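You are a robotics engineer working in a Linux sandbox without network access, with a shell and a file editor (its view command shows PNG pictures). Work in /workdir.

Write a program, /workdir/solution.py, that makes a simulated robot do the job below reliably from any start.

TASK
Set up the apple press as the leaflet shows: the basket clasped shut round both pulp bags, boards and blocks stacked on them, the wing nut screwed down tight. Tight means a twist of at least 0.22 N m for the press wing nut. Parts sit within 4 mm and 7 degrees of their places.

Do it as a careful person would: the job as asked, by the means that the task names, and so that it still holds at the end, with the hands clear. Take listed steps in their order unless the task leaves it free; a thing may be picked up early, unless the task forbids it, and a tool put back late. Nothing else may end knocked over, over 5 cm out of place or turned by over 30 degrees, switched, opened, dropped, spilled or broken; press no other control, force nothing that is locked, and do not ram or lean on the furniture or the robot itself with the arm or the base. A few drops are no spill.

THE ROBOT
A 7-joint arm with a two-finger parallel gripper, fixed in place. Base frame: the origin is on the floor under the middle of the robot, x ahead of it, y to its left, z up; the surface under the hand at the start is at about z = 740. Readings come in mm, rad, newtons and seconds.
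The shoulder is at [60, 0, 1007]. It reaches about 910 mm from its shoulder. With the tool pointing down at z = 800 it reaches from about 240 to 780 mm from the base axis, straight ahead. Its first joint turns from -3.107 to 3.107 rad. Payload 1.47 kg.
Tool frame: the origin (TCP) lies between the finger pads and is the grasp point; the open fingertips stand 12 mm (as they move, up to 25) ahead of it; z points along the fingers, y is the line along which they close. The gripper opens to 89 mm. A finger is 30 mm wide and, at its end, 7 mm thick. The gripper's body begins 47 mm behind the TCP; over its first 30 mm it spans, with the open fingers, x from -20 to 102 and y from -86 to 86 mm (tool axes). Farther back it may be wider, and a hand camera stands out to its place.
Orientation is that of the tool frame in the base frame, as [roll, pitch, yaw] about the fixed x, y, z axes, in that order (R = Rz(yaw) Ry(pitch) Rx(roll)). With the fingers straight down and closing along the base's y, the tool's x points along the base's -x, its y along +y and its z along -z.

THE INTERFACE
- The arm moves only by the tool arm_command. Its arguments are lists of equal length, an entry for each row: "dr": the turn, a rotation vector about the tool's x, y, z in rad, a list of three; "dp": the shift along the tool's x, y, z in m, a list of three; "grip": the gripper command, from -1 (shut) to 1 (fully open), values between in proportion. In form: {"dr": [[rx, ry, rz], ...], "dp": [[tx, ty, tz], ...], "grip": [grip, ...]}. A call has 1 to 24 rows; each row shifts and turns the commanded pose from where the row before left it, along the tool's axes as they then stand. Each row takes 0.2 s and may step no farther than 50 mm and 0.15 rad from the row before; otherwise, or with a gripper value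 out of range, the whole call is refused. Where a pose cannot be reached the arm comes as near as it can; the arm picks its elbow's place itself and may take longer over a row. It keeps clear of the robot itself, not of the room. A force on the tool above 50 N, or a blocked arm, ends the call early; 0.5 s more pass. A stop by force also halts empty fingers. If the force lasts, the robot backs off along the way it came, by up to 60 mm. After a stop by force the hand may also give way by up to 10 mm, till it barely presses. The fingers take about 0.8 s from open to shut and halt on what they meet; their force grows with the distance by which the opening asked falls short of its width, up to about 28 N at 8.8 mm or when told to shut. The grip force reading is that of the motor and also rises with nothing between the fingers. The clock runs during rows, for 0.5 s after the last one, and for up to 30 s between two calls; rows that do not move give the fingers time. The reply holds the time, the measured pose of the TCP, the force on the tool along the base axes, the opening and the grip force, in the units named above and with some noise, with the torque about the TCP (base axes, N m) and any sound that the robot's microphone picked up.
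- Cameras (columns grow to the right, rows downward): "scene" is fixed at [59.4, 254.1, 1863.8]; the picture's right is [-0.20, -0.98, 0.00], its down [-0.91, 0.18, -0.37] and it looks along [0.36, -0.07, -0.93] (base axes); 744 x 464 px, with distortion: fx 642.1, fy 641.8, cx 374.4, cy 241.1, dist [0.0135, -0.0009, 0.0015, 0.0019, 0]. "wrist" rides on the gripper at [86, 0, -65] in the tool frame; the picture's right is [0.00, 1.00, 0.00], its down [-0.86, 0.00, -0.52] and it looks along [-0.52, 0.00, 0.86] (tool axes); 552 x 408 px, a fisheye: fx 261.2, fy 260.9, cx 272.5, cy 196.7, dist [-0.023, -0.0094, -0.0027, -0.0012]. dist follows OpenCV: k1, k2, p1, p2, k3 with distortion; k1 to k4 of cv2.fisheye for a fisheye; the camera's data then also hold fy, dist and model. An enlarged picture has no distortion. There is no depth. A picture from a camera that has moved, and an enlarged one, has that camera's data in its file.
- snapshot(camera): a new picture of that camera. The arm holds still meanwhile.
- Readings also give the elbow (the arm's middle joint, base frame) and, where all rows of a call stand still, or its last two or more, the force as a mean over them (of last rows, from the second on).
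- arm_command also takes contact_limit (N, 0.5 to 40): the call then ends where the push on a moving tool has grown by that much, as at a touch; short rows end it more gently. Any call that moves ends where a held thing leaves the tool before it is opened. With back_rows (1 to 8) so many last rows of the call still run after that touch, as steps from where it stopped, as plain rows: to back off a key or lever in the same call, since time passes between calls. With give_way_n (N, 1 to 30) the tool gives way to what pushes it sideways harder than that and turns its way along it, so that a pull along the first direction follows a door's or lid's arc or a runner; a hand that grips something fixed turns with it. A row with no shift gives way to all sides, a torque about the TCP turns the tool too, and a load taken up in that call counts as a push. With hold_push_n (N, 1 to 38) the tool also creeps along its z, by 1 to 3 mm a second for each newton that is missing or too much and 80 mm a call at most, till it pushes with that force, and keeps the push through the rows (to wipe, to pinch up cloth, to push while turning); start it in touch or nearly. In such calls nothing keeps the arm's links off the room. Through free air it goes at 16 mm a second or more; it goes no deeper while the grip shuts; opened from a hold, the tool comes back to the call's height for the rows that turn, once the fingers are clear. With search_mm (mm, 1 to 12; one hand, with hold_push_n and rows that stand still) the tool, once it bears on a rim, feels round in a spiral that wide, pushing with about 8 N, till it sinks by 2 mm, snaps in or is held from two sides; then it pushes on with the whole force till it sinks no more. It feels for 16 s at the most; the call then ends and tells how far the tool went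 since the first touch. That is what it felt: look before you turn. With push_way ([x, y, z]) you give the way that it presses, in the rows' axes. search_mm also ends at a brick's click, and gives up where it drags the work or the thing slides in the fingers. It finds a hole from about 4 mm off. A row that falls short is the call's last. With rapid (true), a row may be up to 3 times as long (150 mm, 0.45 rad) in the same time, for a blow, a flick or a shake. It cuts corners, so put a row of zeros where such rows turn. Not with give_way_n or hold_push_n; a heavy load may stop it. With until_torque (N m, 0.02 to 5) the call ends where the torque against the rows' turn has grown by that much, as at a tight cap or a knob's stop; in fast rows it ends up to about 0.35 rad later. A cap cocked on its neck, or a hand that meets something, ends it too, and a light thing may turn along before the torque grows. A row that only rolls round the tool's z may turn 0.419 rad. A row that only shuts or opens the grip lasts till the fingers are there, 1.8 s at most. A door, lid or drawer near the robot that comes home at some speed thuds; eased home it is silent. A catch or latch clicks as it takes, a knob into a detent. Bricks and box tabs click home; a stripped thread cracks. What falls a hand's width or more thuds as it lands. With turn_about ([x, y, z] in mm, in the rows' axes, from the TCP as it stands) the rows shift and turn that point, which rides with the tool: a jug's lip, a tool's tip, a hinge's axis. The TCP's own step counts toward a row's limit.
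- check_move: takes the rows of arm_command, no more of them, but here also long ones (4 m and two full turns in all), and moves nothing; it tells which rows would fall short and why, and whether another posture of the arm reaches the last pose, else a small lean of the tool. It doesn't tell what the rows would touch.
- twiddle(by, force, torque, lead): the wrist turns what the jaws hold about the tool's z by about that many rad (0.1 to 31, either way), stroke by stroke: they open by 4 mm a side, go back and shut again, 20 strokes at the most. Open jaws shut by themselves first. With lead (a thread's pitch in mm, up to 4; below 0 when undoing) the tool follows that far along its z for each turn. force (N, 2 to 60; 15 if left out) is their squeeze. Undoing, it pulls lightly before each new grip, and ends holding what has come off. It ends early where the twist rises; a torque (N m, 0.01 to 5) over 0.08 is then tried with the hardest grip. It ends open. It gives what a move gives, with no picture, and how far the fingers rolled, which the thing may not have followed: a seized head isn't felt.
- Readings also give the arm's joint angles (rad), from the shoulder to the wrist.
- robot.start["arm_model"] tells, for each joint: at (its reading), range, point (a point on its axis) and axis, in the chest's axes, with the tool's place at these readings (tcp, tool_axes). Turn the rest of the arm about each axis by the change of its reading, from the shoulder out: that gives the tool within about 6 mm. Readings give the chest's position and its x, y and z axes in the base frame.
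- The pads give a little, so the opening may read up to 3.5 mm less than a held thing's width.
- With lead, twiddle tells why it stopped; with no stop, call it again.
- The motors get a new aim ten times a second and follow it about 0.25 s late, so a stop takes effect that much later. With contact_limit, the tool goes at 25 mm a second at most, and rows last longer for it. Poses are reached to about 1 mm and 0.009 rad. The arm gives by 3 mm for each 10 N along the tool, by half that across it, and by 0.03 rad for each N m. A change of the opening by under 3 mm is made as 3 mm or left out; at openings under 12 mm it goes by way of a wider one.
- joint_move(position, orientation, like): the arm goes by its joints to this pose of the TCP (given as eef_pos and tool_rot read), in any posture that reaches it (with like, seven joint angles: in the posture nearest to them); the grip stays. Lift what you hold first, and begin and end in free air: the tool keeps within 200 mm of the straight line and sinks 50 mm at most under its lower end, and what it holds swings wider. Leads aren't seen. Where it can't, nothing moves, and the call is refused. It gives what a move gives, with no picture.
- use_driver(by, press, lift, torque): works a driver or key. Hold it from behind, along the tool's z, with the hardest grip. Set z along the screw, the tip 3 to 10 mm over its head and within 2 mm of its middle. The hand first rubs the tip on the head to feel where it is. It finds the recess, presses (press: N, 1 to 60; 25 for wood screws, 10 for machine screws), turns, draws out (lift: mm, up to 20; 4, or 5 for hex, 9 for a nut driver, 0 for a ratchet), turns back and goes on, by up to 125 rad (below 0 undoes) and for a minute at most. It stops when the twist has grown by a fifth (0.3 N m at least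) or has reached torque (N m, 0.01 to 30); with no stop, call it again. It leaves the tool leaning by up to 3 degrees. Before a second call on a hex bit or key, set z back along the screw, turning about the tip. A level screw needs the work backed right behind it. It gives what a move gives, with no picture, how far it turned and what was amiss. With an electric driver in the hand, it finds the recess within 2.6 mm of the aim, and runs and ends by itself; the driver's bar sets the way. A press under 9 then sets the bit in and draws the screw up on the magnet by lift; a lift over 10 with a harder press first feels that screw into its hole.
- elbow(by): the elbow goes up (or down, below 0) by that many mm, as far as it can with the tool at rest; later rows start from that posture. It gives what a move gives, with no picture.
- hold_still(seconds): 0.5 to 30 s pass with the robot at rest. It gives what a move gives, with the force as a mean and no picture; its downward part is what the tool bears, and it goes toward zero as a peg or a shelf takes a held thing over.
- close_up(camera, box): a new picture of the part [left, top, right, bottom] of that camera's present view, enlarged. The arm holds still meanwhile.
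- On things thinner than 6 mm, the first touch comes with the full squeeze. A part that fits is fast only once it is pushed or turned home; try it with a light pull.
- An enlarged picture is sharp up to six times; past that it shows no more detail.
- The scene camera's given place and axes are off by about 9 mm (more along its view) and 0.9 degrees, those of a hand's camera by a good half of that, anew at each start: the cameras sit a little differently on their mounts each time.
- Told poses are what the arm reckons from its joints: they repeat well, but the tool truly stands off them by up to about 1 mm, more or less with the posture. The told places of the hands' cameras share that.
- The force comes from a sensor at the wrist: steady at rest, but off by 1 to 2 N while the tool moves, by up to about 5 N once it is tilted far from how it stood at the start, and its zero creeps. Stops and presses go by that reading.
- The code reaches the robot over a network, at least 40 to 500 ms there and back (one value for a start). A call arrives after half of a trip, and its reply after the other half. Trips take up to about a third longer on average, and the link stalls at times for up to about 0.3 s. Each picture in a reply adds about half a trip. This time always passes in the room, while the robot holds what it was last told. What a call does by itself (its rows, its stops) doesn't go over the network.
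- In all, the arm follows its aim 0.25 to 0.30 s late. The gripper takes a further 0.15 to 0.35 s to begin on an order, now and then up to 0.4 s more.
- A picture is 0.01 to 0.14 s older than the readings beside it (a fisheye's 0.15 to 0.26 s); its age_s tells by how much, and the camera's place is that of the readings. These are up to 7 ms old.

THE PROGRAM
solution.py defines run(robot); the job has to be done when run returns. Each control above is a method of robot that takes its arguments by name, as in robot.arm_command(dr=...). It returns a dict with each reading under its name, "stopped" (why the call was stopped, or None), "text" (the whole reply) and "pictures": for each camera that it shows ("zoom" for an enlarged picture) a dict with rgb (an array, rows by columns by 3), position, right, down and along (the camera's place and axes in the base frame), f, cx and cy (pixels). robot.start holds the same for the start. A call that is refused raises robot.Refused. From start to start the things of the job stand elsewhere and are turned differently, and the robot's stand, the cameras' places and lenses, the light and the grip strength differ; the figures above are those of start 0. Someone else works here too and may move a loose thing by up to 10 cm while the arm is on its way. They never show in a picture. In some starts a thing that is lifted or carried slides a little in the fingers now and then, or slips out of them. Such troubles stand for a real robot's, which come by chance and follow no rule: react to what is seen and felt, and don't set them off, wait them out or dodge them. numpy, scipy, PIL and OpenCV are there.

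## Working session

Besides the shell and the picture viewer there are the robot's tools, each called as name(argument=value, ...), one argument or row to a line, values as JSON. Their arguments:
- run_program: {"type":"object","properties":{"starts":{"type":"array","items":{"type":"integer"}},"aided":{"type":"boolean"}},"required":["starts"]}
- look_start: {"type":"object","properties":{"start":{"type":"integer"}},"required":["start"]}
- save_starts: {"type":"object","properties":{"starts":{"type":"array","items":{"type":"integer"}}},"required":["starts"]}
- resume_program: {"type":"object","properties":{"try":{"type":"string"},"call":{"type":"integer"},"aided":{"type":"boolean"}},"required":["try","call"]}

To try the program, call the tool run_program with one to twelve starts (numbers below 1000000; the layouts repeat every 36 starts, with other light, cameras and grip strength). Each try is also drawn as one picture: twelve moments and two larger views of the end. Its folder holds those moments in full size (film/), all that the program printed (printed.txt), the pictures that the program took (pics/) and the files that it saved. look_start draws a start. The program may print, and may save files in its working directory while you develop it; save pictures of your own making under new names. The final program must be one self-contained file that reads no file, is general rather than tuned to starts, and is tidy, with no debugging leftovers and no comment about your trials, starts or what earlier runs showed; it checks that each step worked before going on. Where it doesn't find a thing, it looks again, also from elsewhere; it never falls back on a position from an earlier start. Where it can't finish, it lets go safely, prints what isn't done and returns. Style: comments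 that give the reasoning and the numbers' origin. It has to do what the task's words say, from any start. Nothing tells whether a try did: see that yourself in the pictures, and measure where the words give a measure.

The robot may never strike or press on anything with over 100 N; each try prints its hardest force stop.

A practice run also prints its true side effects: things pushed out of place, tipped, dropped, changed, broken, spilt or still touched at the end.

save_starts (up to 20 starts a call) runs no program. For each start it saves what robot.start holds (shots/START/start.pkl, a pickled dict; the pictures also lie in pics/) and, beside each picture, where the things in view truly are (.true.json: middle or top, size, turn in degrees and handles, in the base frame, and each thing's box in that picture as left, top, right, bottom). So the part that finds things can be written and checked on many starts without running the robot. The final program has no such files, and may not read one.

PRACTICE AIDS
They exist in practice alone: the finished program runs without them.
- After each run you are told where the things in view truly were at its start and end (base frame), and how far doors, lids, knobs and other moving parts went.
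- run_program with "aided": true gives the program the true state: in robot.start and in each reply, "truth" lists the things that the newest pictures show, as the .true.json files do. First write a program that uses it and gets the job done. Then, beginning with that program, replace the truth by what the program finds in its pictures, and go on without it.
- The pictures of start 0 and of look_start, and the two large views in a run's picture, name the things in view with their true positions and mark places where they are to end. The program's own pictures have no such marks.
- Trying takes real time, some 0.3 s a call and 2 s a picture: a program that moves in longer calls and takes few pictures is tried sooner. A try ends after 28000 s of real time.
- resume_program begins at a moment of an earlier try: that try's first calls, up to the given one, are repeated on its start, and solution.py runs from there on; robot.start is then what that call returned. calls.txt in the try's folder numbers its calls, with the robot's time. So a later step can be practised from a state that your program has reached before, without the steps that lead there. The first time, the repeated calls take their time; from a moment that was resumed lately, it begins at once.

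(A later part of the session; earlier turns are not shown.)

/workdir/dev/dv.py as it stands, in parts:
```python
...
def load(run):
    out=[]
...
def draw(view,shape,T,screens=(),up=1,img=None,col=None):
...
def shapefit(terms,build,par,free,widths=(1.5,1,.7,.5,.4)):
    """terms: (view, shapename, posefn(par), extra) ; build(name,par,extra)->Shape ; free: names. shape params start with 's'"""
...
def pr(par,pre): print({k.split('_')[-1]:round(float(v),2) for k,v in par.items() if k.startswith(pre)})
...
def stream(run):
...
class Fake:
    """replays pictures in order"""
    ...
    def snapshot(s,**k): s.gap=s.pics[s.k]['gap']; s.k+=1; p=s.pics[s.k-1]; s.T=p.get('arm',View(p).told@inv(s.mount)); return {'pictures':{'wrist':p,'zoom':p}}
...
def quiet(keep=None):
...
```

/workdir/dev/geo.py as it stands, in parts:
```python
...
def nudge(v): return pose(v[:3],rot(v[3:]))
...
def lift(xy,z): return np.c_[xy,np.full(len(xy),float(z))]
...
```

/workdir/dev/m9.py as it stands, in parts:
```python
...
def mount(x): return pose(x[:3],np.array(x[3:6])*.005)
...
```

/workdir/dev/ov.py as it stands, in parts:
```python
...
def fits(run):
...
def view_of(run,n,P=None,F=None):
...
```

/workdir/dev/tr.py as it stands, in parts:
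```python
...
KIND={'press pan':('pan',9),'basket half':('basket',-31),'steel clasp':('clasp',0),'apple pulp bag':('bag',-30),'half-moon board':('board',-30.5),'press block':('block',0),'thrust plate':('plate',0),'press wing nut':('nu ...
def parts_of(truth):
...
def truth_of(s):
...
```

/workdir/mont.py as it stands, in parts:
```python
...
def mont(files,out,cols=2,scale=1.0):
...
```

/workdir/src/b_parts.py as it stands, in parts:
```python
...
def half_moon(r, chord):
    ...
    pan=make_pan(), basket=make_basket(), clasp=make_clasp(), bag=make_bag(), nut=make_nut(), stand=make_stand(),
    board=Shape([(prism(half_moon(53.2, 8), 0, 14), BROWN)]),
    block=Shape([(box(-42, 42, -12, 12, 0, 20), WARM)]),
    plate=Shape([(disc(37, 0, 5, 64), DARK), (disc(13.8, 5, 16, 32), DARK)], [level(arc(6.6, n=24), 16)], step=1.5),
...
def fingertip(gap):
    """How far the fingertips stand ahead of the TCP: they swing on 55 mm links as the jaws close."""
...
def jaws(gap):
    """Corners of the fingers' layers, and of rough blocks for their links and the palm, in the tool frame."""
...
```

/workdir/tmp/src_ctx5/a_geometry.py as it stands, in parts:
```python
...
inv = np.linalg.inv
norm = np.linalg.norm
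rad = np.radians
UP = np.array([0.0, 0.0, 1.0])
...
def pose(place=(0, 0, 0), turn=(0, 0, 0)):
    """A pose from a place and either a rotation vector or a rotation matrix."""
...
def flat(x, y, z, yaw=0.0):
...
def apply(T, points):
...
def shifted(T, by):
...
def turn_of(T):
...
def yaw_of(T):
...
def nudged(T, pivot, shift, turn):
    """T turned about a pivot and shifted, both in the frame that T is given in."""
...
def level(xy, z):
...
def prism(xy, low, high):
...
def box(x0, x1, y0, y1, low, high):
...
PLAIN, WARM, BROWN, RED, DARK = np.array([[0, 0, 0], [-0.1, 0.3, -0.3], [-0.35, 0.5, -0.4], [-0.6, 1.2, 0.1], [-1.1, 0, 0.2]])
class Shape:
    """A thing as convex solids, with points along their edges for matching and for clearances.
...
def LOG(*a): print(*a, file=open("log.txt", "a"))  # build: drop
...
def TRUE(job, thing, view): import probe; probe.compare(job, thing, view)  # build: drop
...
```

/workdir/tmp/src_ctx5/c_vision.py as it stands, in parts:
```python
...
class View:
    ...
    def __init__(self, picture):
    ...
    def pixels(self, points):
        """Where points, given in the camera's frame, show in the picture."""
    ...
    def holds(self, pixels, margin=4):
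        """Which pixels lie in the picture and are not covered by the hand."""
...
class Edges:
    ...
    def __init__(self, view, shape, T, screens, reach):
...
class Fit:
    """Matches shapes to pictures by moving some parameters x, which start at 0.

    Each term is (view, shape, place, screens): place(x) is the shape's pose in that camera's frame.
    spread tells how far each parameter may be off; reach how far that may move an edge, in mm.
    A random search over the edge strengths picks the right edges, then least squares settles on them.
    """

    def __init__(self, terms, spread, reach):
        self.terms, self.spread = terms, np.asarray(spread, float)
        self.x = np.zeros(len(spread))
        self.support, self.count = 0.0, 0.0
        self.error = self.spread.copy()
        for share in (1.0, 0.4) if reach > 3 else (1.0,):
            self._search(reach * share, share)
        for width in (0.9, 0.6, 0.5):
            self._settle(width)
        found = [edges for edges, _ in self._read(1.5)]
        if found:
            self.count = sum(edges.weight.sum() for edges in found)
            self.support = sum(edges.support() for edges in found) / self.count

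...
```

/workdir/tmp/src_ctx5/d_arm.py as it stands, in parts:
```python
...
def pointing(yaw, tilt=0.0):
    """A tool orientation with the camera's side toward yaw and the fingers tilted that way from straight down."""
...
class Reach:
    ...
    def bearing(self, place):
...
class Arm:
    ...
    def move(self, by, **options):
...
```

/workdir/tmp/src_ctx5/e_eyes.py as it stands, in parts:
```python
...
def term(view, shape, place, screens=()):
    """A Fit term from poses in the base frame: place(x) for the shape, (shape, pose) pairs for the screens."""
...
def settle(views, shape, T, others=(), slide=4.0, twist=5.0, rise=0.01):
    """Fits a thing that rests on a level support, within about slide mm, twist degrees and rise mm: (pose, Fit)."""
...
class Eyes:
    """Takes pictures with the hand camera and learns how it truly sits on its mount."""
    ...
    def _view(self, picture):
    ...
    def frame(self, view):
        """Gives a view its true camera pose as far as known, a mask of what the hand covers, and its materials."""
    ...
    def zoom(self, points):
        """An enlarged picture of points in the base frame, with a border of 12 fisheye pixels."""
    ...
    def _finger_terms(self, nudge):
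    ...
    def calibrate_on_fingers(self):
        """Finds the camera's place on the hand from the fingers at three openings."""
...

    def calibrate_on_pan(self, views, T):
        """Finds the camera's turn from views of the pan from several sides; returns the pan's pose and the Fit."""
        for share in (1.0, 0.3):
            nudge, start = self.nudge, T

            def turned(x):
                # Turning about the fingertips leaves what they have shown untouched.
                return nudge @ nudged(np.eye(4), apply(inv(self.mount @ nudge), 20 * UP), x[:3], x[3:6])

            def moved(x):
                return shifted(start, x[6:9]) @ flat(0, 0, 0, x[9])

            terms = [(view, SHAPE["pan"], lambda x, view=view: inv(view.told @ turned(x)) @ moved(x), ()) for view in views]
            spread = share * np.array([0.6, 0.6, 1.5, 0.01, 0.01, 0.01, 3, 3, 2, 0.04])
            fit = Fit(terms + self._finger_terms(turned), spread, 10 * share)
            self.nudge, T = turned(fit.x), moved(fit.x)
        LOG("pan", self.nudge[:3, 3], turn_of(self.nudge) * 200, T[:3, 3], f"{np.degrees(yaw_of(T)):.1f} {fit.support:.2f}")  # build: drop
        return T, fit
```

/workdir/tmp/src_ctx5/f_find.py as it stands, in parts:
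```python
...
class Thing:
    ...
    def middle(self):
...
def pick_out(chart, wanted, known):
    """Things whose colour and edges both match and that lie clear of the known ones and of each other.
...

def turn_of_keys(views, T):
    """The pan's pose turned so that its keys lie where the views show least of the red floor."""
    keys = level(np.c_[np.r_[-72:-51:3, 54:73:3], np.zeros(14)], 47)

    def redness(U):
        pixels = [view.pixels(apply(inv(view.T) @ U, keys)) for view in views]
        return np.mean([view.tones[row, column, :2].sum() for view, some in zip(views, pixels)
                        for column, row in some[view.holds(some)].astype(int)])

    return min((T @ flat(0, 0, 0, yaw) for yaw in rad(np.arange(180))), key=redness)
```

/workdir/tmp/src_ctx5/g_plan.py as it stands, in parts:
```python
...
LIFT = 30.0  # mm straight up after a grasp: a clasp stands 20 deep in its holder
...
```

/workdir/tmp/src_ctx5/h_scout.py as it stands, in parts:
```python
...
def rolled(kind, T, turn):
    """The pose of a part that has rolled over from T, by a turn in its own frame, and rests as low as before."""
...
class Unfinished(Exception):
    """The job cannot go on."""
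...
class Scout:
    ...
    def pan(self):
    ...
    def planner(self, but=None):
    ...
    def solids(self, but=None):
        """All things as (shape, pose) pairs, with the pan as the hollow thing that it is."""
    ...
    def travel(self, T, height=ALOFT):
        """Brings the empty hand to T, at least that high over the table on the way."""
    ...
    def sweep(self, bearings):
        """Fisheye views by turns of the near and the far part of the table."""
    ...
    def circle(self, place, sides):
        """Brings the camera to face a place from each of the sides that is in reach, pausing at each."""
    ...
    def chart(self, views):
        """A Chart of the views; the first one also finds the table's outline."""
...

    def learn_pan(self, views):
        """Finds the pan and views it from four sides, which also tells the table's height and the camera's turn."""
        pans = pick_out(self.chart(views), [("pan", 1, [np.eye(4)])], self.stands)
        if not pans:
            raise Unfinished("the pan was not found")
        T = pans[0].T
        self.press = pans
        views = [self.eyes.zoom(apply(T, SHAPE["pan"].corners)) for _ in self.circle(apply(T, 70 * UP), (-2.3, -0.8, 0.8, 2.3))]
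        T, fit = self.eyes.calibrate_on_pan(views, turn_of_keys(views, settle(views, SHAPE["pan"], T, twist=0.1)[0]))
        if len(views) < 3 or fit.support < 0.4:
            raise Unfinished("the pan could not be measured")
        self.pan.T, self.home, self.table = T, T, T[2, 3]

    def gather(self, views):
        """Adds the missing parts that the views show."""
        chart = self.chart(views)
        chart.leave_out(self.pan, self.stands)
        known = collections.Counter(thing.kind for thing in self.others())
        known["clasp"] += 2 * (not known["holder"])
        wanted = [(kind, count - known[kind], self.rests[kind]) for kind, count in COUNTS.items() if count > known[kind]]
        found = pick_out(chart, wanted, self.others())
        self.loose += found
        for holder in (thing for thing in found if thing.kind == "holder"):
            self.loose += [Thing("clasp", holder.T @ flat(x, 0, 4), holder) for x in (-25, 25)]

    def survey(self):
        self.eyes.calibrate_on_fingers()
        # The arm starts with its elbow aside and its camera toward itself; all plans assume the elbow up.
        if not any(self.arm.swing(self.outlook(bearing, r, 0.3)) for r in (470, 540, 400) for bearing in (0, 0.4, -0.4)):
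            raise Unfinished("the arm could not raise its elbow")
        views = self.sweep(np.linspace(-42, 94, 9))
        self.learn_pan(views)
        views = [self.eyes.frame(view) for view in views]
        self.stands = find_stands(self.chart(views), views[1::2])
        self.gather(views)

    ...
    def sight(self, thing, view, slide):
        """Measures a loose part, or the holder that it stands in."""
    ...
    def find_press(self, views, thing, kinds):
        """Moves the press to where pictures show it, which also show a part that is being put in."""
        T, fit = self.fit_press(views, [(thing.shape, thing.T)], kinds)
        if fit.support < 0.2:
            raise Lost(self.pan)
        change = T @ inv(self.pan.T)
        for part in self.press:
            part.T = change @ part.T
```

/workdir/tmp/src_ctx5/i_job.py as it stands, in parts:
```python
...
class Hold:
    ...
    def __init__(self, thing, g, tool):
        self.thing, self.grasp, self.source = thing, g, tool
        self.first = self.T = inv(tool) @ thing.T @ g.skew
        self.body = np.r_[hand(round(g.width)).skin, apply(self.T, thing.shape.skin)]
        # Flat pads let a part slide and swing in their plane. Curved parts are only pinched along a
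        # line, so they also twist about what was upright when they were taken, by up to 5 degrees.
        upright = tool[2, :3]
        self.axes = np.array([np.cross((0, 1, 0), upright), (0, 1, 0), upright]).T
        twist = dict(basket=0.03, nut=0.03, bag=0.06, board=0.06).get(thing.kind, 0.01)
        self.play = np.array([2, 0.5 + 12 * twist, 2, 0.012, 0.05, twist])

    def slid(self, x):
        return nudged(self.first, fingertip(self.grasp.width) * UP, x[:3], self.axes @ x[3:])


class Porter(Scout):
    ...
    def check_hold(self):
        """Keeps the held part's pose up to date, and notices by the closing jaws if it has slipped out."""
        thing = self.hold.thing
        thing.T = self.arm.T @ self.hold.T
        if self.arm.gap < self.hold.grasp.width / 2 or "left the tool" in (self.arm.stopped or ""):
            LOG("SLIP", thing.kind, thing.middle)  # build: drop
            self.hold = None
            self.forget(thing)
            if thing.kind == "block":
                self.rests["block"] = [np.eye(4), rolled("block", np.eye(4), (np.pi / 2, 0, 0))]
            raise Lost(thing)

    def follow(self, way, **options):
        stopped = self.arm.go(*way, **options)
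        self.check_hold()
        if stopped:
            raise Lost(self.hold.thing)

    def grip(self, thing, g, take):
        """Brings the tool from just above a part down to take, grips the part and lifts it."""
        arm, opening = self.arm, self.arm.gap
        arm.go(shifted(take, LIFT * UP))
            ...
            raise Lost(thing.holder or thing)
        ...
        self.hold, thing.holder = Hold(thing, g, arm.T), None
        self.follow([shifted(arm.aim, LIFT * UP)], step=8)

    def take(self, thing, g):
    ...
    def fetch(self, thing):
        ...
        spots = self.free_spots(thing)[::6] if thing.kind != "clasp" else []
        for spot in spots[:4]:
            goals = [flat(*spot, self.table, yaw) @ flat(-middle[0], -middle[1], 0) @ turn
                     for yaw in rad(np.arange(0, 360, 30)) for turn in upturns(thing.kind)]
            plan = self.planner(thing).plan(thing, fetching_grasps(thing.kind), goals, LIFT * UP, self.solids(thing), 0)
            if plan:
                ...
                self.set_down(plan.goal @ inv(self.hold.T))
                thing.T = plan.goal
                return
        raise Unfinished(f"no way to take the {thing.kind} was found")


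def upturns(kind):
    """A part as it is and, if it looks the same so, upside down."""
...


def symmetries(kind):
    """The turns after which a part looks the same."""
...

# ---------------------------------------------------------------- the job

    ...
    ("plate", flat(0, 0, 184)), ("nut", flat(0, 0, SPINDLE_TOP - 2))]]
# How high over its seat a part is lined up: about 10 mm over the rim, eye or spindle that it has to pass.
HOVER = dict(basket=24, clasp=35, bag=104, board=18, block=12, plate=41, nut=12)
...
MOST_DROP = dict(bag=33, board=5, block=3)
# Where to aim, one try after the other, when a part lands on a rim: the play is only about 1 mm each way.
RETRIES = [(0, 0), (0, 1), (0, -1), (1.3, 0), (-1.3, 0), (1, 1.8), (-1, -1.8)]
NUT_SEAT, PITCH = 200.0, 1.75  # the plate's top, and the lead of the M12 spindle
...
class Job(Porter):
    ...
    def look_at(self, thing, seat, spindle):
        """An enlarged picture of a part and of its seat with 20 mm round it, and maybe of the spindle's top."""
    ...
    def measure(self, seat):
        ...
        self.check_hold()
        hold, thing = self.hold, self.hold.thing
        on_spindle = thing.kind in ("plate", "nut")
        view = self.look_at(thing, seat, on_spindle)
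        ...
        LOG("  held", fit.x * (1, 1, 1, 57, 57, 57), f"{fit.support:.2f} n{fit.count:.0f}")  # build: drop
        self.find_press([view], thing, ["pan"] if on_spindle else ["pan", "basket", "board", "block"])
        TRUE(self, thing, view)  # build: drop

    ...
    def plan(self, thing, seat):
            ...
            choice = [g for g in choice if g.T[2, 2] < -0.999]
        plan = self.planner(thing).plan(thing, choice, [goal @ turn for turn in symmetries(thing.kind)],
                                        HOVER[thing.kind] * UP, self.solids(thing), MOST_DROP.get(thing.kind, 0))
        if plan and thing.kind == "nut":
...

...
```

```bash
cd /workdir; cat > dev/m24.py <<'E'
# is the told focal length right? fit nudge + depth scale on survey fisheye views against the truth
from ov import *
from tr import parts_of,truth_of
quiet()
for run in sys.argv[1:]:
    st=int(run.split('start')[1]); f=Fake(run); e=Eyes(f,f); e.calibrate_on_fingers(); V=[]
    for n in range(4,13):
        f.k=n; V.append(e._view(f.snapshot()['pictures']['zoom']))
    parts=parts_of(truth_of(st)); F=fits(run)
    base=F[min(F)]['nudge']
    def cam(v,x):
        v.f,v.fy=v.f0*(1+x[7]),v.fy0*(1+x[7]); return v.told@base@pose(x[:3],x[3:6])@np.diag([1,1,1+x[6],1])
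    for v in V+[v for v,_ in e.fingers]: v.f0,v.fy0=v.f,v.fy
    kinds=('block','board','plate','pan')
    for zs,fs,fing in ((1e-5,1e-5,0),(.01,1e-5,0),(.01,.01,0),(.01,1e-5,1),(1e-5,.01,1),(1e-5,1e-5,1)):
        terms=[(v,SHAPE[k],lambda x,v=v,T=T:inv(cam(v,x))@T,()) for v in V for k,T in parts if k in kinds and v.holds(v.pixels(apply(inv(v.told)@T,[SHAPE[k].middle])))[0] and norm(v.told[:2,3]-T[:2,3])<450]
        ft=[(v,sh,lambda x,v=v:inv(cam(v,x))@v.tool,()) for v,sh in e.fingers]*fing
        fit=Fit(terms+ft,[2,2,3,.007,.007,.007,zs,fs],6); x=fit.x
        sup=[Fit([(v,sh,lambda y,p=p:p(x),s) for v,sh,p,s in t],[1e-3],1).support for t in (terms,ft) if t]
        N=base@pose(fit.x[:3],fit.x[3:6]); print(run,fing,N[:3,3],turn_of(N)*200,'z,f%',fit.x[6:]*100,'+-',fit.error[6:]*100,np.array(sup)*100)
        for v in V: v.f,v.fy=v.f0,v.fy0
    print('   fingers only',e.nudge[:3,3],turn_of(e.nudge)*200,'run',base[:3,3],turn_of(base)*200)
E
export OMP_NUM_THREADS=1 OPENBLAS_NUM_THREADS=1; cd dev; (python m24.py 020_start0 > ../tmp/o1.txt 2>&1 &) ; python m24.py 020_start8 019_start2; cat ../tmp/o1.txt
```

```text
020_start8 0 [-4.8  3.9 -3.8] [-1.  -1.2 -0.7] z,f% [0. 0.] +- [0. 0.] [54.4]
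020_start8 0 [ -4.8   4.3 -10.5] [-0.8 -1.2 -0.7] z,f% [1.5 0. ] +- [0.2 0. ] [54.4]
020_start8 0 [ -4.9   4.  -12.6] [-0.9 -1.2 -0.7] z,f% [1.7 0.3] +- [0.2 0. ] [54.5]
020_start8 1 [-5.5  3.4 -3.2] [-1.2 -1.  -0.7] z,f% [-0.1  0. ] +- [0. 0.] [54.2 57.8]
020_start8 1 [-5.5  3.4 -3.4] [-1.2 -1.  -0.7] z,f% [-0. -0.] +- [0. 0.] [54.2 57.8]
020_start8 1 [-5.6  3.4 -3.6] [-1.2 -1.  -0.7] z,f% [-0. -0.] +- [0. 0.] [54.2 57.5]
   fingers only [-5.6  3.8 -3.4] [-0.5 -0.8 -0.8] run [-5.7  4.3 -3.7] [ 0.5 -0.9 -0.9]
019_start2 0 [  3.4  -0.9 -10.7] [-1.1  1.9 -0.2] z,f% [ 0. -0.] +- [0. 0.] [50.1]
019_start2 0 [  3.2  -1.  -15.3] [-1.2  1.9 -0.2] z,f% [ 1. -0.] +- [0.2 0. ] [50.2]
019_start2 0 [  3.1  -0.1 -12.9] [-0.8  2.  -0.2] z,f% [ 1.5 -0.8] +- [0.2 0.1] [50.4]
019_start2 1 [ 2.7  0.4 -7.4] [-0.6  2.1 -0.2] z,f% [-0.7 -0. ] +- [0. 0.] [50.  53.3]
019_start2 1 [ 2.7  0.4 -7.5] [-0.6  2.1 -0.2] z,f% [ 0.  -0.6] +- [0. 0.] [50.2 53.3]
019_start2 1 [ 2.7  0.5 -9.9] [-0.5  2.1 -0.2] z,f% [-0. -0.] +- [0. 0.] [49.8 47.8]
   fingers only [ 2.6  0.  -8. ] [-1.2  2.3 -0.2] run [ 3.1  1.  -8.6] [0.5 1.6 0.2]
020_start0 0 [  2.7   2.3 -13. ] [ 3.2 -1.  -2.2] z,f% [ 0. -0.] +- [0. 0.] [52.7]
020_start0 0 [  3.    3.  -26.6] [ 3.4 -1.  -2.2] z,f% [ 3. -0.] +- [0.2 0. ] [53.]
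020_start0 0 [  3.1   3.1 -26.7] [ 3.4 -1.1 -2.2] z,f% [ 3.5 -0.3] +- [0.2 0.1] [53.1]
020_start0 1 [ 2.2  1.1 -8.4] [ 2.7 -0.8 -2.2] z,f% [-1. -0.] +- [0. 0.] [52.6 64.5]
020_start0 1 [ 2.2  1.2 -8.9] [ 2.7 -0.8 -2.2] z,f% [-0.  -0.7] +- [0. 0.] [52.6 64.2]
020_start0 1 [  2.2   2.8 -12.6] [ 3.4 -0.8 -2.2] z,f% [-0. -0.] +- [0. 0.] [52.7 50.2]
   fingers only [ 2.2 -0.9 -8.6] [-0.8 -0.7 -2. ] run [ 2.4  1.6 -9.8] [ 3.7 -1.1 -2. ]
```

```bash
cd /workdir; python - <<'E'
p='src/e_eyes.py'; s=open(p).read()
a=s.index('    def calibrate_on_pan(')
s=s[:a]+'''    def calibrate_on_pan(self, views, T, share):
        """Finds the camera's turn from views of the pan, whose height is known; returns its pose and the Fit.

        The focal length may be off by up to 1 %, which acts like a stretch along the line of sight.
        Turning and stretching about the fingertips leaves what they have shown untouched.
        """
        nudge, pivot = self.nudge, apply(inv(self.mount @ self.nudge), 20 * UP)

        def turned(x):
            return nudge @ pose(pivot + x[:3], x[3:6]) @ np.diag([1, 1, 1 + x[6], 1]) @ pose(-pivot)

        def moved(x):
            return shifted(T, (*x[7:9], 0)) @ flat(0, 0, 0, x[9])

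        terms = [(view, SHAPE["pan"], lambda x, view=view: inv(view.told @ turned(x)) @ moved(x), ()) for view in views]
        spread = share * np.array([0.6, 0.6, 1.5, 0.01, 0.01, 0.01, 0.007, 3, 3, 0.04])
        fit = Fit(terms + self._finger_terms(turned), spread, 10 * share)
        self.nudge = turned(fit.x)
        for view in views:
            self.frame(view)
        LOG("pan", self.nudge[:3, 3], turn_of(self.nudge) * 200, f"f {norm(self.nudge[:3, 2]) * 100 - 100:.2f}", moved(fit.x)[:3, 3], f"{np.degrees(yaw_of(moved(fit.x))):.1f} {fit.support:.2f}")  # build: drop
        return moved(fit.x), fit
'''
open(p,'w').write(s)
p='src/f_find.py'; s=open(p).read()
a=s.index('def turn_of_keys(')
s=s[:a]+'''def turn_of_keys(views, T):
    """The pan's pose turned so that its keys lie where the views show least of the red floor."""
    keys = level(np.c_[np.r_[-72:-51:3, 54:73:3], np.zeros(14)], FLOOR)

    def redness(U):
        pixels = [view.pixels(apply(inv(view.T) @ U, keys)) for view in views]
        return np.mean([view.tones[row, column, :2].sum() for view, some in zip(views, pixels)
                        for column, row in some[view.holds(some)].astype(int)])

    return min((T @ flat(0, 0, 0, yaw) for yaw in rad(np.arange(-90, 90, 0.5))), key=redness)
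'''
open(p,'w').write(s)
E
cat > dev/t14.py <<'E'
from ov import *
from tr import parts_of,truth_of
quiet(print)
for run in sys.argv[1:]:
    st=int(run.split('start')[1]); f=Fake(run); e=Eyes(f,f); e.calibrate_on_fingers(); V=[]
    for n in range(13,17):
        f.k=n; V.append(e._view(f.snapshot()['pictures']['zoom']))
    T0=[T for k,T in parts_of(truth_of(st)) if k=='pan'][0]; print(run,T0[:3,3],np.degrees(yaw_of(T0)))
    T=flat(*(T0[:2,3]+(2,-2)),739.6,0.3); T=settle(V,SHAPE['pan'],T,twist=.1)[0]; t=time.time()
    T,fit=e.calibrate_on_pan(V,T,1); T=turn_of_keys(V,T); print('keys',np.degrees(yaw_of(T))); T,fit=e.calibrate_on_pan(V,T,.3); print(time.time()-t)
    pickle.dump(e.nudge,open(f'/workdir/tmp/nudge_{run}.pkl','wb'))
E
export OMP_NUM_THREADS=1 OPENBLAS_NUM_THREADS=1; cd dev; (python t14.py 020_start0 019_start0 > ../tmp/o1.txt 2>&1 &) ; python t14.py 020_start8 019_start2 018_start2; cat ../tmp/o1.txt
```

```text
fingers [-5.6  3.8 -3.4] [-0.5 -0.8 -0.8] 0.58
020_start8 [560. 100. 740.] -89.99999999999999
pan [-5.7  4.4 -3.7] [ 0.7 -0.9 -1. ] f 0.04 [561.1  99.2 739.6] 18.2 0.59
keys 90.23966001194671
pan [-5.7  4.4 -3.7] [ 0.7 -0.9 -1. ] f 0.03 [561.1  99.2 739.6] 90.2 0.64
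2.9299185276031494
fingers [ 2.6  0.  -8. ] [-1.2  2.3 -0.2] 0.54
019_start2 [560.   0. 740.] -89.99999999999999
pan [ 3.1  1.  -8.1] [0.5 1.6 0.3] f -0.28 [559.3  -0.7 739.6] 15.2 0.54
keys 89.72407545326885
pan [ 3.1  1.  -8. ] [0.5 1.6 0.3] f -0.29 [559.3  -0.7 739.6] 89.9 0.60
2.1345176696777344
fingers [ 2.6 -0.4 -7.7] [-2.   2.3 -0.1] 0.54
018_start2 [560.   0. 740.] -89.99999999999999
pan [ 3.1  0.9 -8. ] [0.5 1.6 0.2] f -0.27 [559.3  -0.7 739.6] 17.3 0.54
keys 89.79922055790469
pan [ 3.1  0.9 -8. ] [0.5 1.6 0.3] f -0.28 [559.3  -0.7 739.6] 89.9 0.60
1.8805184364318848
fingers [ 2.2 -0.9 -8.6] [-0.8 -0.7 -2. ] 0.65
020_start0 [508. 162. 740.] -89.99999999999999
pan [ 2.4  1.3 -8.7] [ 3.  -1.1 -2. ] f -0.75 [508.3 160.3 739.6] 15.8 0.60
keys 90.29231084394073
pan [ 2.4  1.3 -8.7] [ 3. -1. -2.] f -0.74 [508.3 160.3 739.6] 90.3 0.67
4.032304048538208
fingers [ 2.2 -1.  -8.5] [-1.  -0.7 -2. ] 0.65
019_start0 [508. 162. 740.] -89.99999999999999
pan [ 2.2 -0.4 -9. ] [-0.  -0.8 -2.2] f 0.25 [509.  165.2 739.6] 16.4 0.38
keys 89.93284778305225
pan [ 2.2 -0.3 -8.9] [ 0.2 -0.8 -2.2] f 0.17 [508.9 165.  739.6] 90.5 0.40
1.9861581325531006
```

```bash
cd /workdir; python - <<'E'
p='src/e_eyes.py'; s=open(p).read()
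a=s.index('    def calibrate_on_pan(')
s=s[:a]+'''    def calibrate_on_pan(self, views, T, fine):
        """Finds the camera's turn from views of the pan, whose height is known; returns its pose and the Fit.

        The focal length may be off by up to 1 %, which acts like a stretch along the line of sight.
        Turning and stretching about the fingertips leaves what they have shown untouched.
        """
        nudge, pivot = self.nudge, apply(inv(self.mount @ self.nudge), 20 * UP)

        def turned(x):
            return nudge @ pose(pivot + x[:3], x[3:6]) @ np.diag([1, 1, 1 + x[6], 1]) @ pose(-pivot)

        def moved(x):
            return shifted(T, (*x[7:9], 0)) @ flat(0, 0, 0, x[9])

        terms = [(view, SHAPE["pan"], lambda x, view=view: inv(view.told @ turned(x)) @ moved(x), ()) for view in views]
        if fine:
            fit = Fit(terms + self._finger_terms(turned), [0.2, 0.2, 0.5, 0.003, 0.003, 0.003, 0.003, 1, 1, 0.012], 3)
        else:
            # The fingers tell least about the camera's nod, so the search starts from three of those.
            fit = max((Fit(terms, [0.01, 0.01, 0.01, 0.008, 0.008, 0.004, 0.005, 5, 5, 0.001], 15, nod * np.eye(10)[3])
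                       for nod in (-0.015, 0, 0.015)), key=lambda fit: fit.support)
        self.nudge = turned(fit.x)
        for view in views:
            self.frame(view)
        LOG("pan", self.nudge[:3, 3], turn_of(self.nudge) * 200, f"f {norm(self.nudge[:3, 2]) * 100 - 100:.2f}", moved(fit.x)[:3, 3], f"{np.degrees(yaw_of(moved(fit.x))):.1f} {fit.support:.2f}")  # build: drop
        return moved(fit.x), fit
'''
open(p,'w').write(s)
p='src/c_vision.py'; s=open(p).read()
s=s.replace('''    """Matches shapes to pictures by moving some parameters x, which start at 0.
''','''    """Matches shapes to pictures by moving some parameters x, which are expected near 0.
''').replace('''    def __init__(self, terms, spread, reach):
        self.terms, self.spread = terms, np.asarray(spread, float)
        self.x = np.zeros(len(spread))
''','''    def __init__(self, terms, spread, reach, start=0.0):
        self.terms, self.spread = terms, np.asarray(spread, float)
        self.x = np.zeros(len(spread)) + start
''')
open(p,'w').write(s)
E
cat > dev/t14.py <<'E'
from ov import *
from tr import parts_of,truth_of
quiet(); rng=np.random.default_rng(1)
for run in sys.argv[1:]:
    st=int(run.split('start')[1]); f=Fake(run); e=Eyes(f,f); e.calibrate_on_fingers(); V=[]; base=e.nudge
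    for n in range(13,17):
        f.k=n; V.append(e._view(f.snapshot()['pictures']['zoom']))
    T0=[T for k,T in parts_of(truth_of(st)) if k=='pan'][0]; print(run,T0[:3,3],np.degrees(yaw_of(T0)))
    for k in range(6):
        piv=apply(inv(e.mount@base),20*UP); e.nudge=base@nudged(np.eye(4),piv,np.zeros(3),rng.normal(size=3)*(.008,.003,.001))
        T=flat(*(T0[:2,3]+rng.normal(size=2)*5),739.6,rng.normal()); t=time.time()
        T,f1=e.calibrate_on_pan(V,T,False); T=turn_of_keys(V,T); T,fit=e.calibrate_on_pan(V,T,True)
        print(e.nudge[:3,3],turn_of(e.nudge)*200,f"f {norm(e.nudge[:3, 2]) * 100 - 100:.2f}",T[:3,3],f"{np.degrees(yaw_of(T)):.1f} {f1.support:.2f} {fit.support:.2f} {time.time()-t:.1f}s")
    pickle.dump(e.nudge,open(f'/workdir/tmp/nudge_{run}.pkl','wb'))
E
export OMP_NUM_THREADS=1 OPENBLAS_NUM_THREADS=1; cd dev; (python t14.py 020_start0 019_start0 > ../tmp/o1.txt 2>&1 &) ; python t14.py 020_start8 019_start2; sleep 5; cat ../tmp/o1.txt
```

```text
020_start8 [560. 100. 740.] -89.99999999999999
[-5.7  4.4 -3.7] [ 0.7 -0.9 -1. ] f 0.03 [561.1  99.2 739.6] 90.2 0.62 0.64 5.7s
[-5.7  4.4 -3.7] [ 0.7 -0.8 -1. ] f 0.03 [561.1  99.2 739.6] 90.2 0.63 0.64 3.7s
[-5.7  4.4 -3.7] [ 0.7 -0.8 -1. ] f 0.03 [561.1  99.2 739.6] -89.8 0.59 0.64 3.3s
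[-5.7  4.4 -3.7] [ 0.7 -0.8 -1. ] f 0.03 [561.1  99.2 739.6] 90.2 0.55 0.64 3.2s
[-5.7  4.4 -3.7] [ 0.7 -0.9 -1. ] f 0.03 [561.1  99.2 739.6] 90.2 0.57 0.64 3.4s
[-5.7  4.4 -3.7] [ 0.7 -0.9 -1. ] f 0.03 [561.1  99.2 739.6] 90.2 0.61 0.64 3.4s
019_start2 [560.   0. 740.] -89.99999999999999
[ 3.1  1.  -8. ] [0.5 1.6 0.4] f -0.30 [559.3  -0.7 739.6] -90.1 0.56 0.60 4.3s
[ 3.2  1.  -8. ] [0.5 1.5 0.4] f -0.30 [559.3  -0.7 739.6] -90.1 0.59 0.60 4.7s
[ 3.2  1.  -8. ] [0.5 1.5 0.4] f -0.30 [559.3  -0.7 739.6] -90.1 0.58 0.60 6.1s
[ 3.2  1.  -8. ] [0.5 1.5 0.4] f -0.30 [559.3  -0.7 739.6] -90.1 0.55 0.60 5.5s
[ 3.2  1.  -8. ] [0.5 1.5 0.4] f -0.30 [559.3  -0.7 739.6] -90.1 0.58 0.60 6.3s
[ 3.1  1.  -8. ] [0.5 1.6 0.4] f -0.30 [559.3  -0.7 739.6] -90.1 0.55 0.60 5.8s
020_start0 [508. 162. 740.] -89.99999999999999
[ 2.4  1.3 -8.6] [ 3.1 -1.  -2. ] f -0.76 [508.3 160.3 739.6] 90.3 0.62 0.67 5.9s
[ 2.4  1.3 -8.6] [ 3.1 -1.  -2. ] f -0.76 [508.3 160.3 739.6] 90.3 0.63 0.67 3.4s
[ 2.4  1.3 -8.6] [ 3.1 -1.  -2. ] f -0.76 [508.3 160.3 739.6] -89.7 0.59 0.67 3.2s
[ 2.4  1.3 -8.6] [ 3.1 -1.  -2. ] f -0.76 [508.3 160.3 739.6] 90.3 0.54 0.67 3.2s
[ 2.4  1.3 -8.6] [ 3.1 -1.  -2. ] f -0.76 [508.3 160.3 739.6] 90.3 0.57 0.67 3.4s
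[ 2.4  1.3 -8.6] [ 3.1 -1.  -2. ] f -0.76 [508.3 160.3 739.6] 90.3 0.60 0.67 3.3s
019_start0 [508. 162. 740.] -89.99999999999999
[ 2.9  1.5 -8.6] [ 3.4 -1.8 -1.2] f -0.87 [508.  159.6 739.6] -89.9 0.60 0.66 3.8s
[ 2.9  1.5 -8.6] [ 3.4 -1.8 -1.2] f -0.87 [508.  159.6 739.6] -89.9 0.64 0.66 4.2s
[ 2.9  1.5 -8.6] [ 3.4 -1.8 -1.2] f -0.87 [508.  159.6 739.6] -89.9 0.64 0.66 6.2s
[ 3.   1.5 -8.6] [ 3.4 -1.8 -1.2] f -0.87 [508.  159.6 739.6] -90.0 0.59 0.66 6.1s
[ 2.9  1.5 -8.6] [ 3.4 -1.8 -1.2] f -0.87 [508.  159.6 739.6] -89.9 0.63 0.66 5.6s
[ 2.9  1.5 -8.6] [ 3.4 -1.8 -1.2] f -0.87 [508.  159.6 739.6] -89.9 0.59 0.66 6.5s
```

```bash
cd /workdir; python - <<'E'
p='src/h_scout.py'; s=open(p).read()
a=s.index('    def learn_pan('); b=s.index('    def gather(')
s=s[:a]+'''    def move_press(self, T):
        change = T @ inv(self.pan.T)
        for part in self.press:
            part.T = change @ part.T

    def feel_spindle(self):
        """Corrects the pan's height by a light touch on the spindle's top; returns whether it was there."""
        above = apply(self.pan.T, (SPINDLE_TOP + fingertip(0) + 15) * UP)
        self.arm.jaws(0)
        self.travel(pose(above, pointing(self.reach.bearing(above))), SPINDLE_TOP + 10)
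        touched = self.arm.move(-25 * UP, step=1.5, contact_limit=3)
        if touched:
            self.move_press(shifted(self.pan.T, (self.arm.T[2, 3] - above[2] + 15) * UP))
        self.arm.move(60 * UP)
        self.arm.jaws(FULL_GAP)
        return touched

    def measure_pan(self):
        """Views the pan from four sides, which the first time also calibrates the camera; returns whether it matched."""
        shape = self.pan.shape
        views = [self.eyes.zoom(apply(self.pan.T, shape.corners))
                 for _ in self.circle(apply(self.pan.T, 70 * UP), (-2.3, -0.8, 0.8, 2.3))]
        if self.home is None:
            T, fit = self.eyes.calibrate_on_pan(views, self.pan.T, fine=False)
            self.move_press(T)
            if len(views) < 3 or fit.support < 0.35 or not self.feel_spindle():
                return False
            T = self.eyes.calibrate_on_pan(views, self.pan.T, fine=False)[0]
            T, fit = self.eyes.calibrate_on_pan(views, turn_of_keys(views, T), fine=True)
        else:
            inside = [part.bulk for part in self.press[1:]]
            T = settle(views, shape, self.pan.T, inside, twist=0.1)[0]
            T, fit = settle(views, shape, T if inside else turn_of_keys(views, T), inside, slide=1, twist=1)
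        self.move_press(T)
        # If it has been moved between two of the views, only some of them match.
        return all(settle([view], shape, T, [part.bulk for part in self.press[1:]], 1, 0.1)[1].support > 0.3 for view in views)

    def learn_pan(self, views):
        """Finds and measures the pan, and sweeps the table anew where that fails; returns the last wide views."""
        for _ in range(3):
            pans = pick_out(self.chart(views), [("pan", 1, [np.eye(4)])], self.stands)
            if pans:
                self.press = self.press or pans
                self.move_press(shifted(self.pan.T, (pans[0].T - self.pan.T)[:3, 3] * (1, 1, 0)))
                if self.measure_pan():
                    self.home, self.table = self.pan.T, self.pan.T[2, 3]
                    return [self.eyes.frame(view) for view in views]
            views = self.sweep(np.linspace(86, -34, 8))
        raise Unfinished("the pan was not found")

'''+s[b:]
s=s.replace('''        views = self.sweep(np.linspace(-42, 94, 9))
        self.learn_pan(views)
        views = [self.eyes.frame(view) for view in views]
''','''        views = self.learn_pan(self.sweep(np.linspace(-42, 94, 9)))
''').replace('''            self.learn_pan(views)
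        for thing in [thing''','''            views = self.learn_pan(views)
        for thing in [thing''').replace('''        change = T @ inv(self.pan.T)
        for part in self.press:
            part.T = change @ part.T
''','''        self.move_press(T)
''')
s=s.replace('''    def move_press(self, T):
        self.move_press(T)
''','''    def move_press(self, T):
        change = T @ inv(self.pan.T)
        for part in self.press:
            part.T = change @ part.T
''')
open(p,'w').write(s)

p='src/i_job.py'; s=open(p).read()
s=s.replace("        self.first = self.T = inv(tool) @ thing.T @ g.skew\n","        self.T = inv(tool) @ thing.T @ g.skew\n")
s=s.replace("nudged(self.first, fingertip","nudged(self.T, fingertip")
s=s.replace('''    def follow(self, way, **options):''','''    def see_hold(self, view):
        """Measures how the part sits in the jaws, where it may also have slid a good way."""
        hold, thing = self.hold, self.hold.thing
        terms = [term(view, thing.shape, lambda x: view.tool @ hold.slid(x), self.solids(thing))]
        near, far = Fit(terms, hold.play, 8), Fit(terms, hold.play * (3, 1, 3, 1, 3, 1), 20)
        fit = far if far.support > near.support + 0.04 else near
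        hold.T = hold.slid(fit.x)
        thing.T = view.tool @ hold.T
        LOG("  held", fit.x * (1, 1, 1, 57, 57, 57), f"{fit.support:.2f} n{fit.count:.0f}", "far" * (fit is far))  # build: drop
        if fit.support > 0.4:
            # Its twist is settled now. Left as free, it could match edges of the press behind it instead.
            hold.play = np.minimum(hold.play, (2, 0.4, 2, 0.008, 0.05, 0.015))

    def follow(self, way, **options):''')
s=s.replace('''        self.follow([shifted(arm.aim, LIFT * UP)], step=8)
''','''        self.follow([shifted(arm.aim, LIFT * UP)], step=8, rest=2)
        view = self.eyes.zoom(apply(thing.T, thing.shape.corners))
        self.see_hold(view)
        TRUE(self, thing, view)  # build: drop
''')
a=s.index("        hold, thing = self.hold, self.hold.thing\n        on_spindle"); b=s.index("        self.find_press([view], thing")
s=s[:a]+'''        thing = self.hold.thing
        on_spindle = thing.kind in ("plate", "nut")
        view = self.look_at(thing, seat, on_spindle)
        self.see_hold(view)
'''+s[b:]
s=s.replace("RETRIES = [(0, 0), (0, 1), (0, -1), (1.3, 0), (-1.3, 0), (1, 1.8), (-1, -1.8)]","RETRIES = [(0, 0), (0, 1), (0, -1), (1.5, 0), (-1.5, 0), (0, 2), (2.5, 1), (-2.5, 1), (0, -2)]")
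open(p,'w').write(s)
E
grep -n "move_press" src/h_scout.py
cat > dev/m25.py <<'E'
# block / board size as the edges show it, against the truth, in close views
from ov import *
from tr import KIND
quiet()
def build(name,p,extra):
    g=lambda k:p[f's{name}_'+k]
    if name=='block': return Shape([(box(-g('l'),g('l'),-g('w'),g('w'),g('lo'),g('hi')),WARM)])
    return Shape([(prism(half_moon(g('r'),g('c')),g('lo'),g('hi')),BROWN)])
par={'sblock_l':42,'sblock_w':12,'sblock_lo':0,'sblock_hi':20,'sboard_r':53.2,'sboard_c':8,'sboard_lo':0,'sboard_hi':14}; free=[k for k in par if not k.endswith('lo')]; terms=[]
for run in ('019_start2','018_start2','020_start8'):
    P=stream(run); F=fits(run)
    for n,d in F.items():
        k,T=d['things'][-1]
        if k in('block','board') and P[n].get('model')!='fisheye' and abs(T[2,3]-740)<3:
            v,e=view_of(run,n,P,F); e.nudge=pickle.load(open(f'/workdir/tmp/nudge_{run}.pkl','rb')); e.frame(v); T=T.copy(); T[2,3]=739.7
            T=settle([v],SHAPE[k],T,slide=1,twist=1)[0]; key=f'v{run}{n}'
            for i in range(3): par[key+str(i)]=0; free.append(key+str(i))
            terms.append((v,k,lambda p,v=v,T=T,key=key:inv(v.T)@T@flat(p[key+'0'],p[key+'1'],0,p[key+'2']/57),0))
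print(len(terms)); par=shapefit(terms,build,par,free,(.8,.6,.4,.3)); pr(par,'sblock'); pr(par,'sboard')
E
export OMP_NUM_THREADS=1 OPENBLAS_NUM_THREADS=1; cd dev; python m25.py; python - <<'E'
from tr import *
print({(t['foot_top_z'][0]) for s in range(24) for t in truth_of(s) if t['name'] in ('press pan','press block')})
print([ (t['name'],t['size']) for t in truth_of(0)][:20])
E
```

```text
93:    def move_press(self, T):
105:            self.move_press(shifted(self.pan.T, (self.arm.T[2, 3] - above[2] + 15) * UP))
117:            self.move_press(T)
126:        self.move_press(T)
136:                self.move_press(shifted(self.pan.T, (pans[0].T - self.pan.T)[:3, 3] * (1, 1, 0)))
233:        self.move_press(T)
20
median miss 0.068
{'l': 41.92, 'w': 12.02, 'lo': 0.0, 'hi': 18.83}
{'r': 53.31, 'c': 7.66, 'lo': 0.0, 'hi': 12.78}
{740.0}
[('press pan', [182.0, 212.0, 215.0]), ('basket half', [157.0, 62.0, 94.0]), ('steel clasp', [5.0, 20.0, 50.0]), ('apple pulp bag', [100.0, 44.0, 88.0]), ('half-moon board', [105.0, 46.0, 14.0]), ('basket half', [157.0, 62.0, 94.0]), ('steel clasp', [5.0, 20.0, 50.0]), ('apple pulp bag', [100.0, 44.0, 88.0]), ('half-moon board', [105.0, 46.0, 14.0]), ('press block', [84.0, 24.0, 20.0]), ('press block', [84.0, 24.0, 20.0]), ('press block', [84.0, 24.0, 20.0]), ('press block', [84.0, 24.0, 20.0]), ('thrust plate', [74.0, 74.0, 16.0]), ('press wing nut', [112.0, 30.0, 24.0])]
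```

```bash
cd /workdir/dev; export OMP_NUM_THREADS=1 OPENBLAS_NUM_THREADS=1; sed -i "s/ if not k.endswith('lo')\]/]/" m25.py; cat >> m25.py <<'E'
sel=[t for t in terms if t[1]=='block'][::5][:2]+[t for t in terms if t[1]=='board'][:1]
mont([draw(v,build(k,par,0),pf(par),up=1.1) for v,k,pf,_ in sel],'/workdir/tmp/a.png',3)
E
python m25.py
```

```text
20
median miss 0.062
{'l': 42.08, 'w': 12.07, 'lo': -1.06, 'hi': 18.3}
{'r': 53.23, 'c': 7.67, 'lo': 0.41, 'hi': 13.06}
```

View /workdir/tmp/a.png

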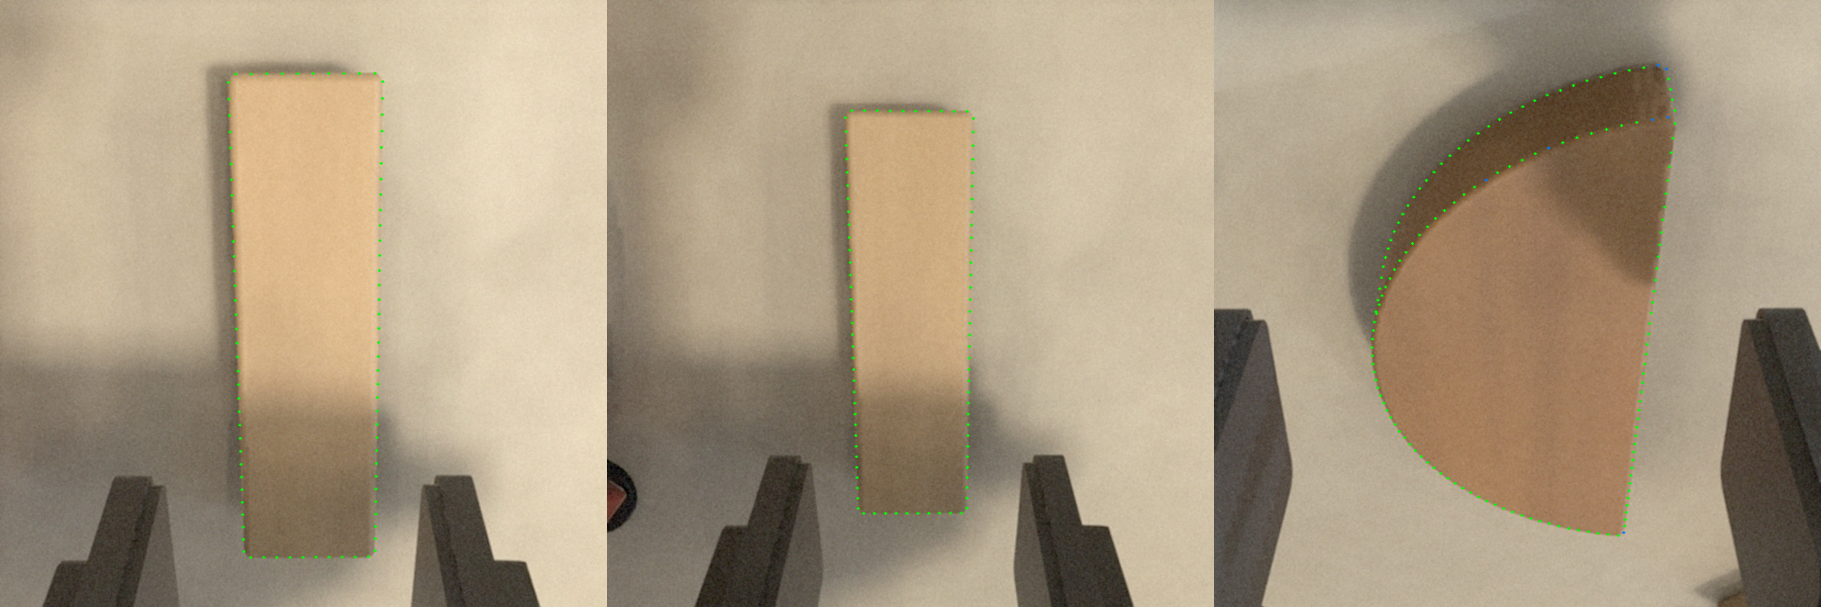

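```bash
cd /workdir; python - <<'E'
p='src/b_parts.py'; s=open(p).read()
s=s.replace('''    board=Shape([(prism(half_moon(53.2, 8), 0, 14), BROWN)]),
    block=Shape([(box(-42, 42, -12, 12, 0, 20), WARM)]),''','''    # Boards and blocks have rounded edges, so that their outlines lie 1 mm under their tops.
    board=Shape([(prism(half_moon(53.2, 7.7), 0, 13), BROWN)]),
    block=Shape([(box(-42, 42, -12, 12, 0, 19), WARM)]),''')
open(p,'w').write(s)
p='src/i_job.py'; s=open(p).read()
a=s.index("def upturns(kind)"); b=s.index("# ---------------------------------------------------------------- the job")
s=s[:a]+s[b:]
s=s.replace('''        for spot in spots[:4]:
            goals = [flat(*spot, self.table, yaw) @ flat(-middle[0], -middle[1], 0) @ turn
                     for yaw in rad(np.arange(0, 360, 30)) for turn in upturns(thing.kind)]
''','''        # A block on its side may be rolled either way.
        ups = [np.eye(4)] + [rolled("block", np.eye(4), (np.pi, 0, 0))] * (thing.kind == "block")
        for spot in spots[:4]:
            goals = [flat(*spot, self.table, yaw) @ flat(-middle[0], -middle[1], 0) @ up
                     for yaw in rad(np.arange(0, 360, 30)) for up in ups]
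''')
s=s.replace("                thing.T = plan.goal\n                return","                thing.T = plan.goal if plan.goal[2, 2] > 0 else plan.goal @ ups[1]\n                return")
s=s.replace('''[goal @ turn for turn in symmetries(thing.kind)],
                                        HOVER[thing.kind] * UP''','''goals, HOVER[thing.kind] * UP''')
s=s.replace('''        plan = self.planner(thing).plan(thing, choice, goals, HOVER[thing.kind] * UP, self.solids(thing), MOST_DROP.get(thing.kind, 0))''','''        goals = [goal @ flat(0, 0, 0, rad(yaw)) for yaw in range(0, 360, ALIKE.get(thing.kind, 360))]
        plan = self.planner(thing).plan(thing, choice, goals, HOVER[thing.kind] * UP, self.solids(thing),
                                        MOST_DROP.get(thing.kind, 0))''')
s=s.replace('''# How high over its seat a part''','''# The turns, in degrees, after which a part sits just as well.
ALIKE = dict(clasp=180, block=180, plate=30, nut=30)
# How high over its seat a part''')
open(p,'w').write(s)
E
grep -n "upturns\|symmetries" src/*.py dev/*.py | head; python -c "
import sys; sys.path[:0]=['src','dev']; import i_job"
```

```text
(no output)
```

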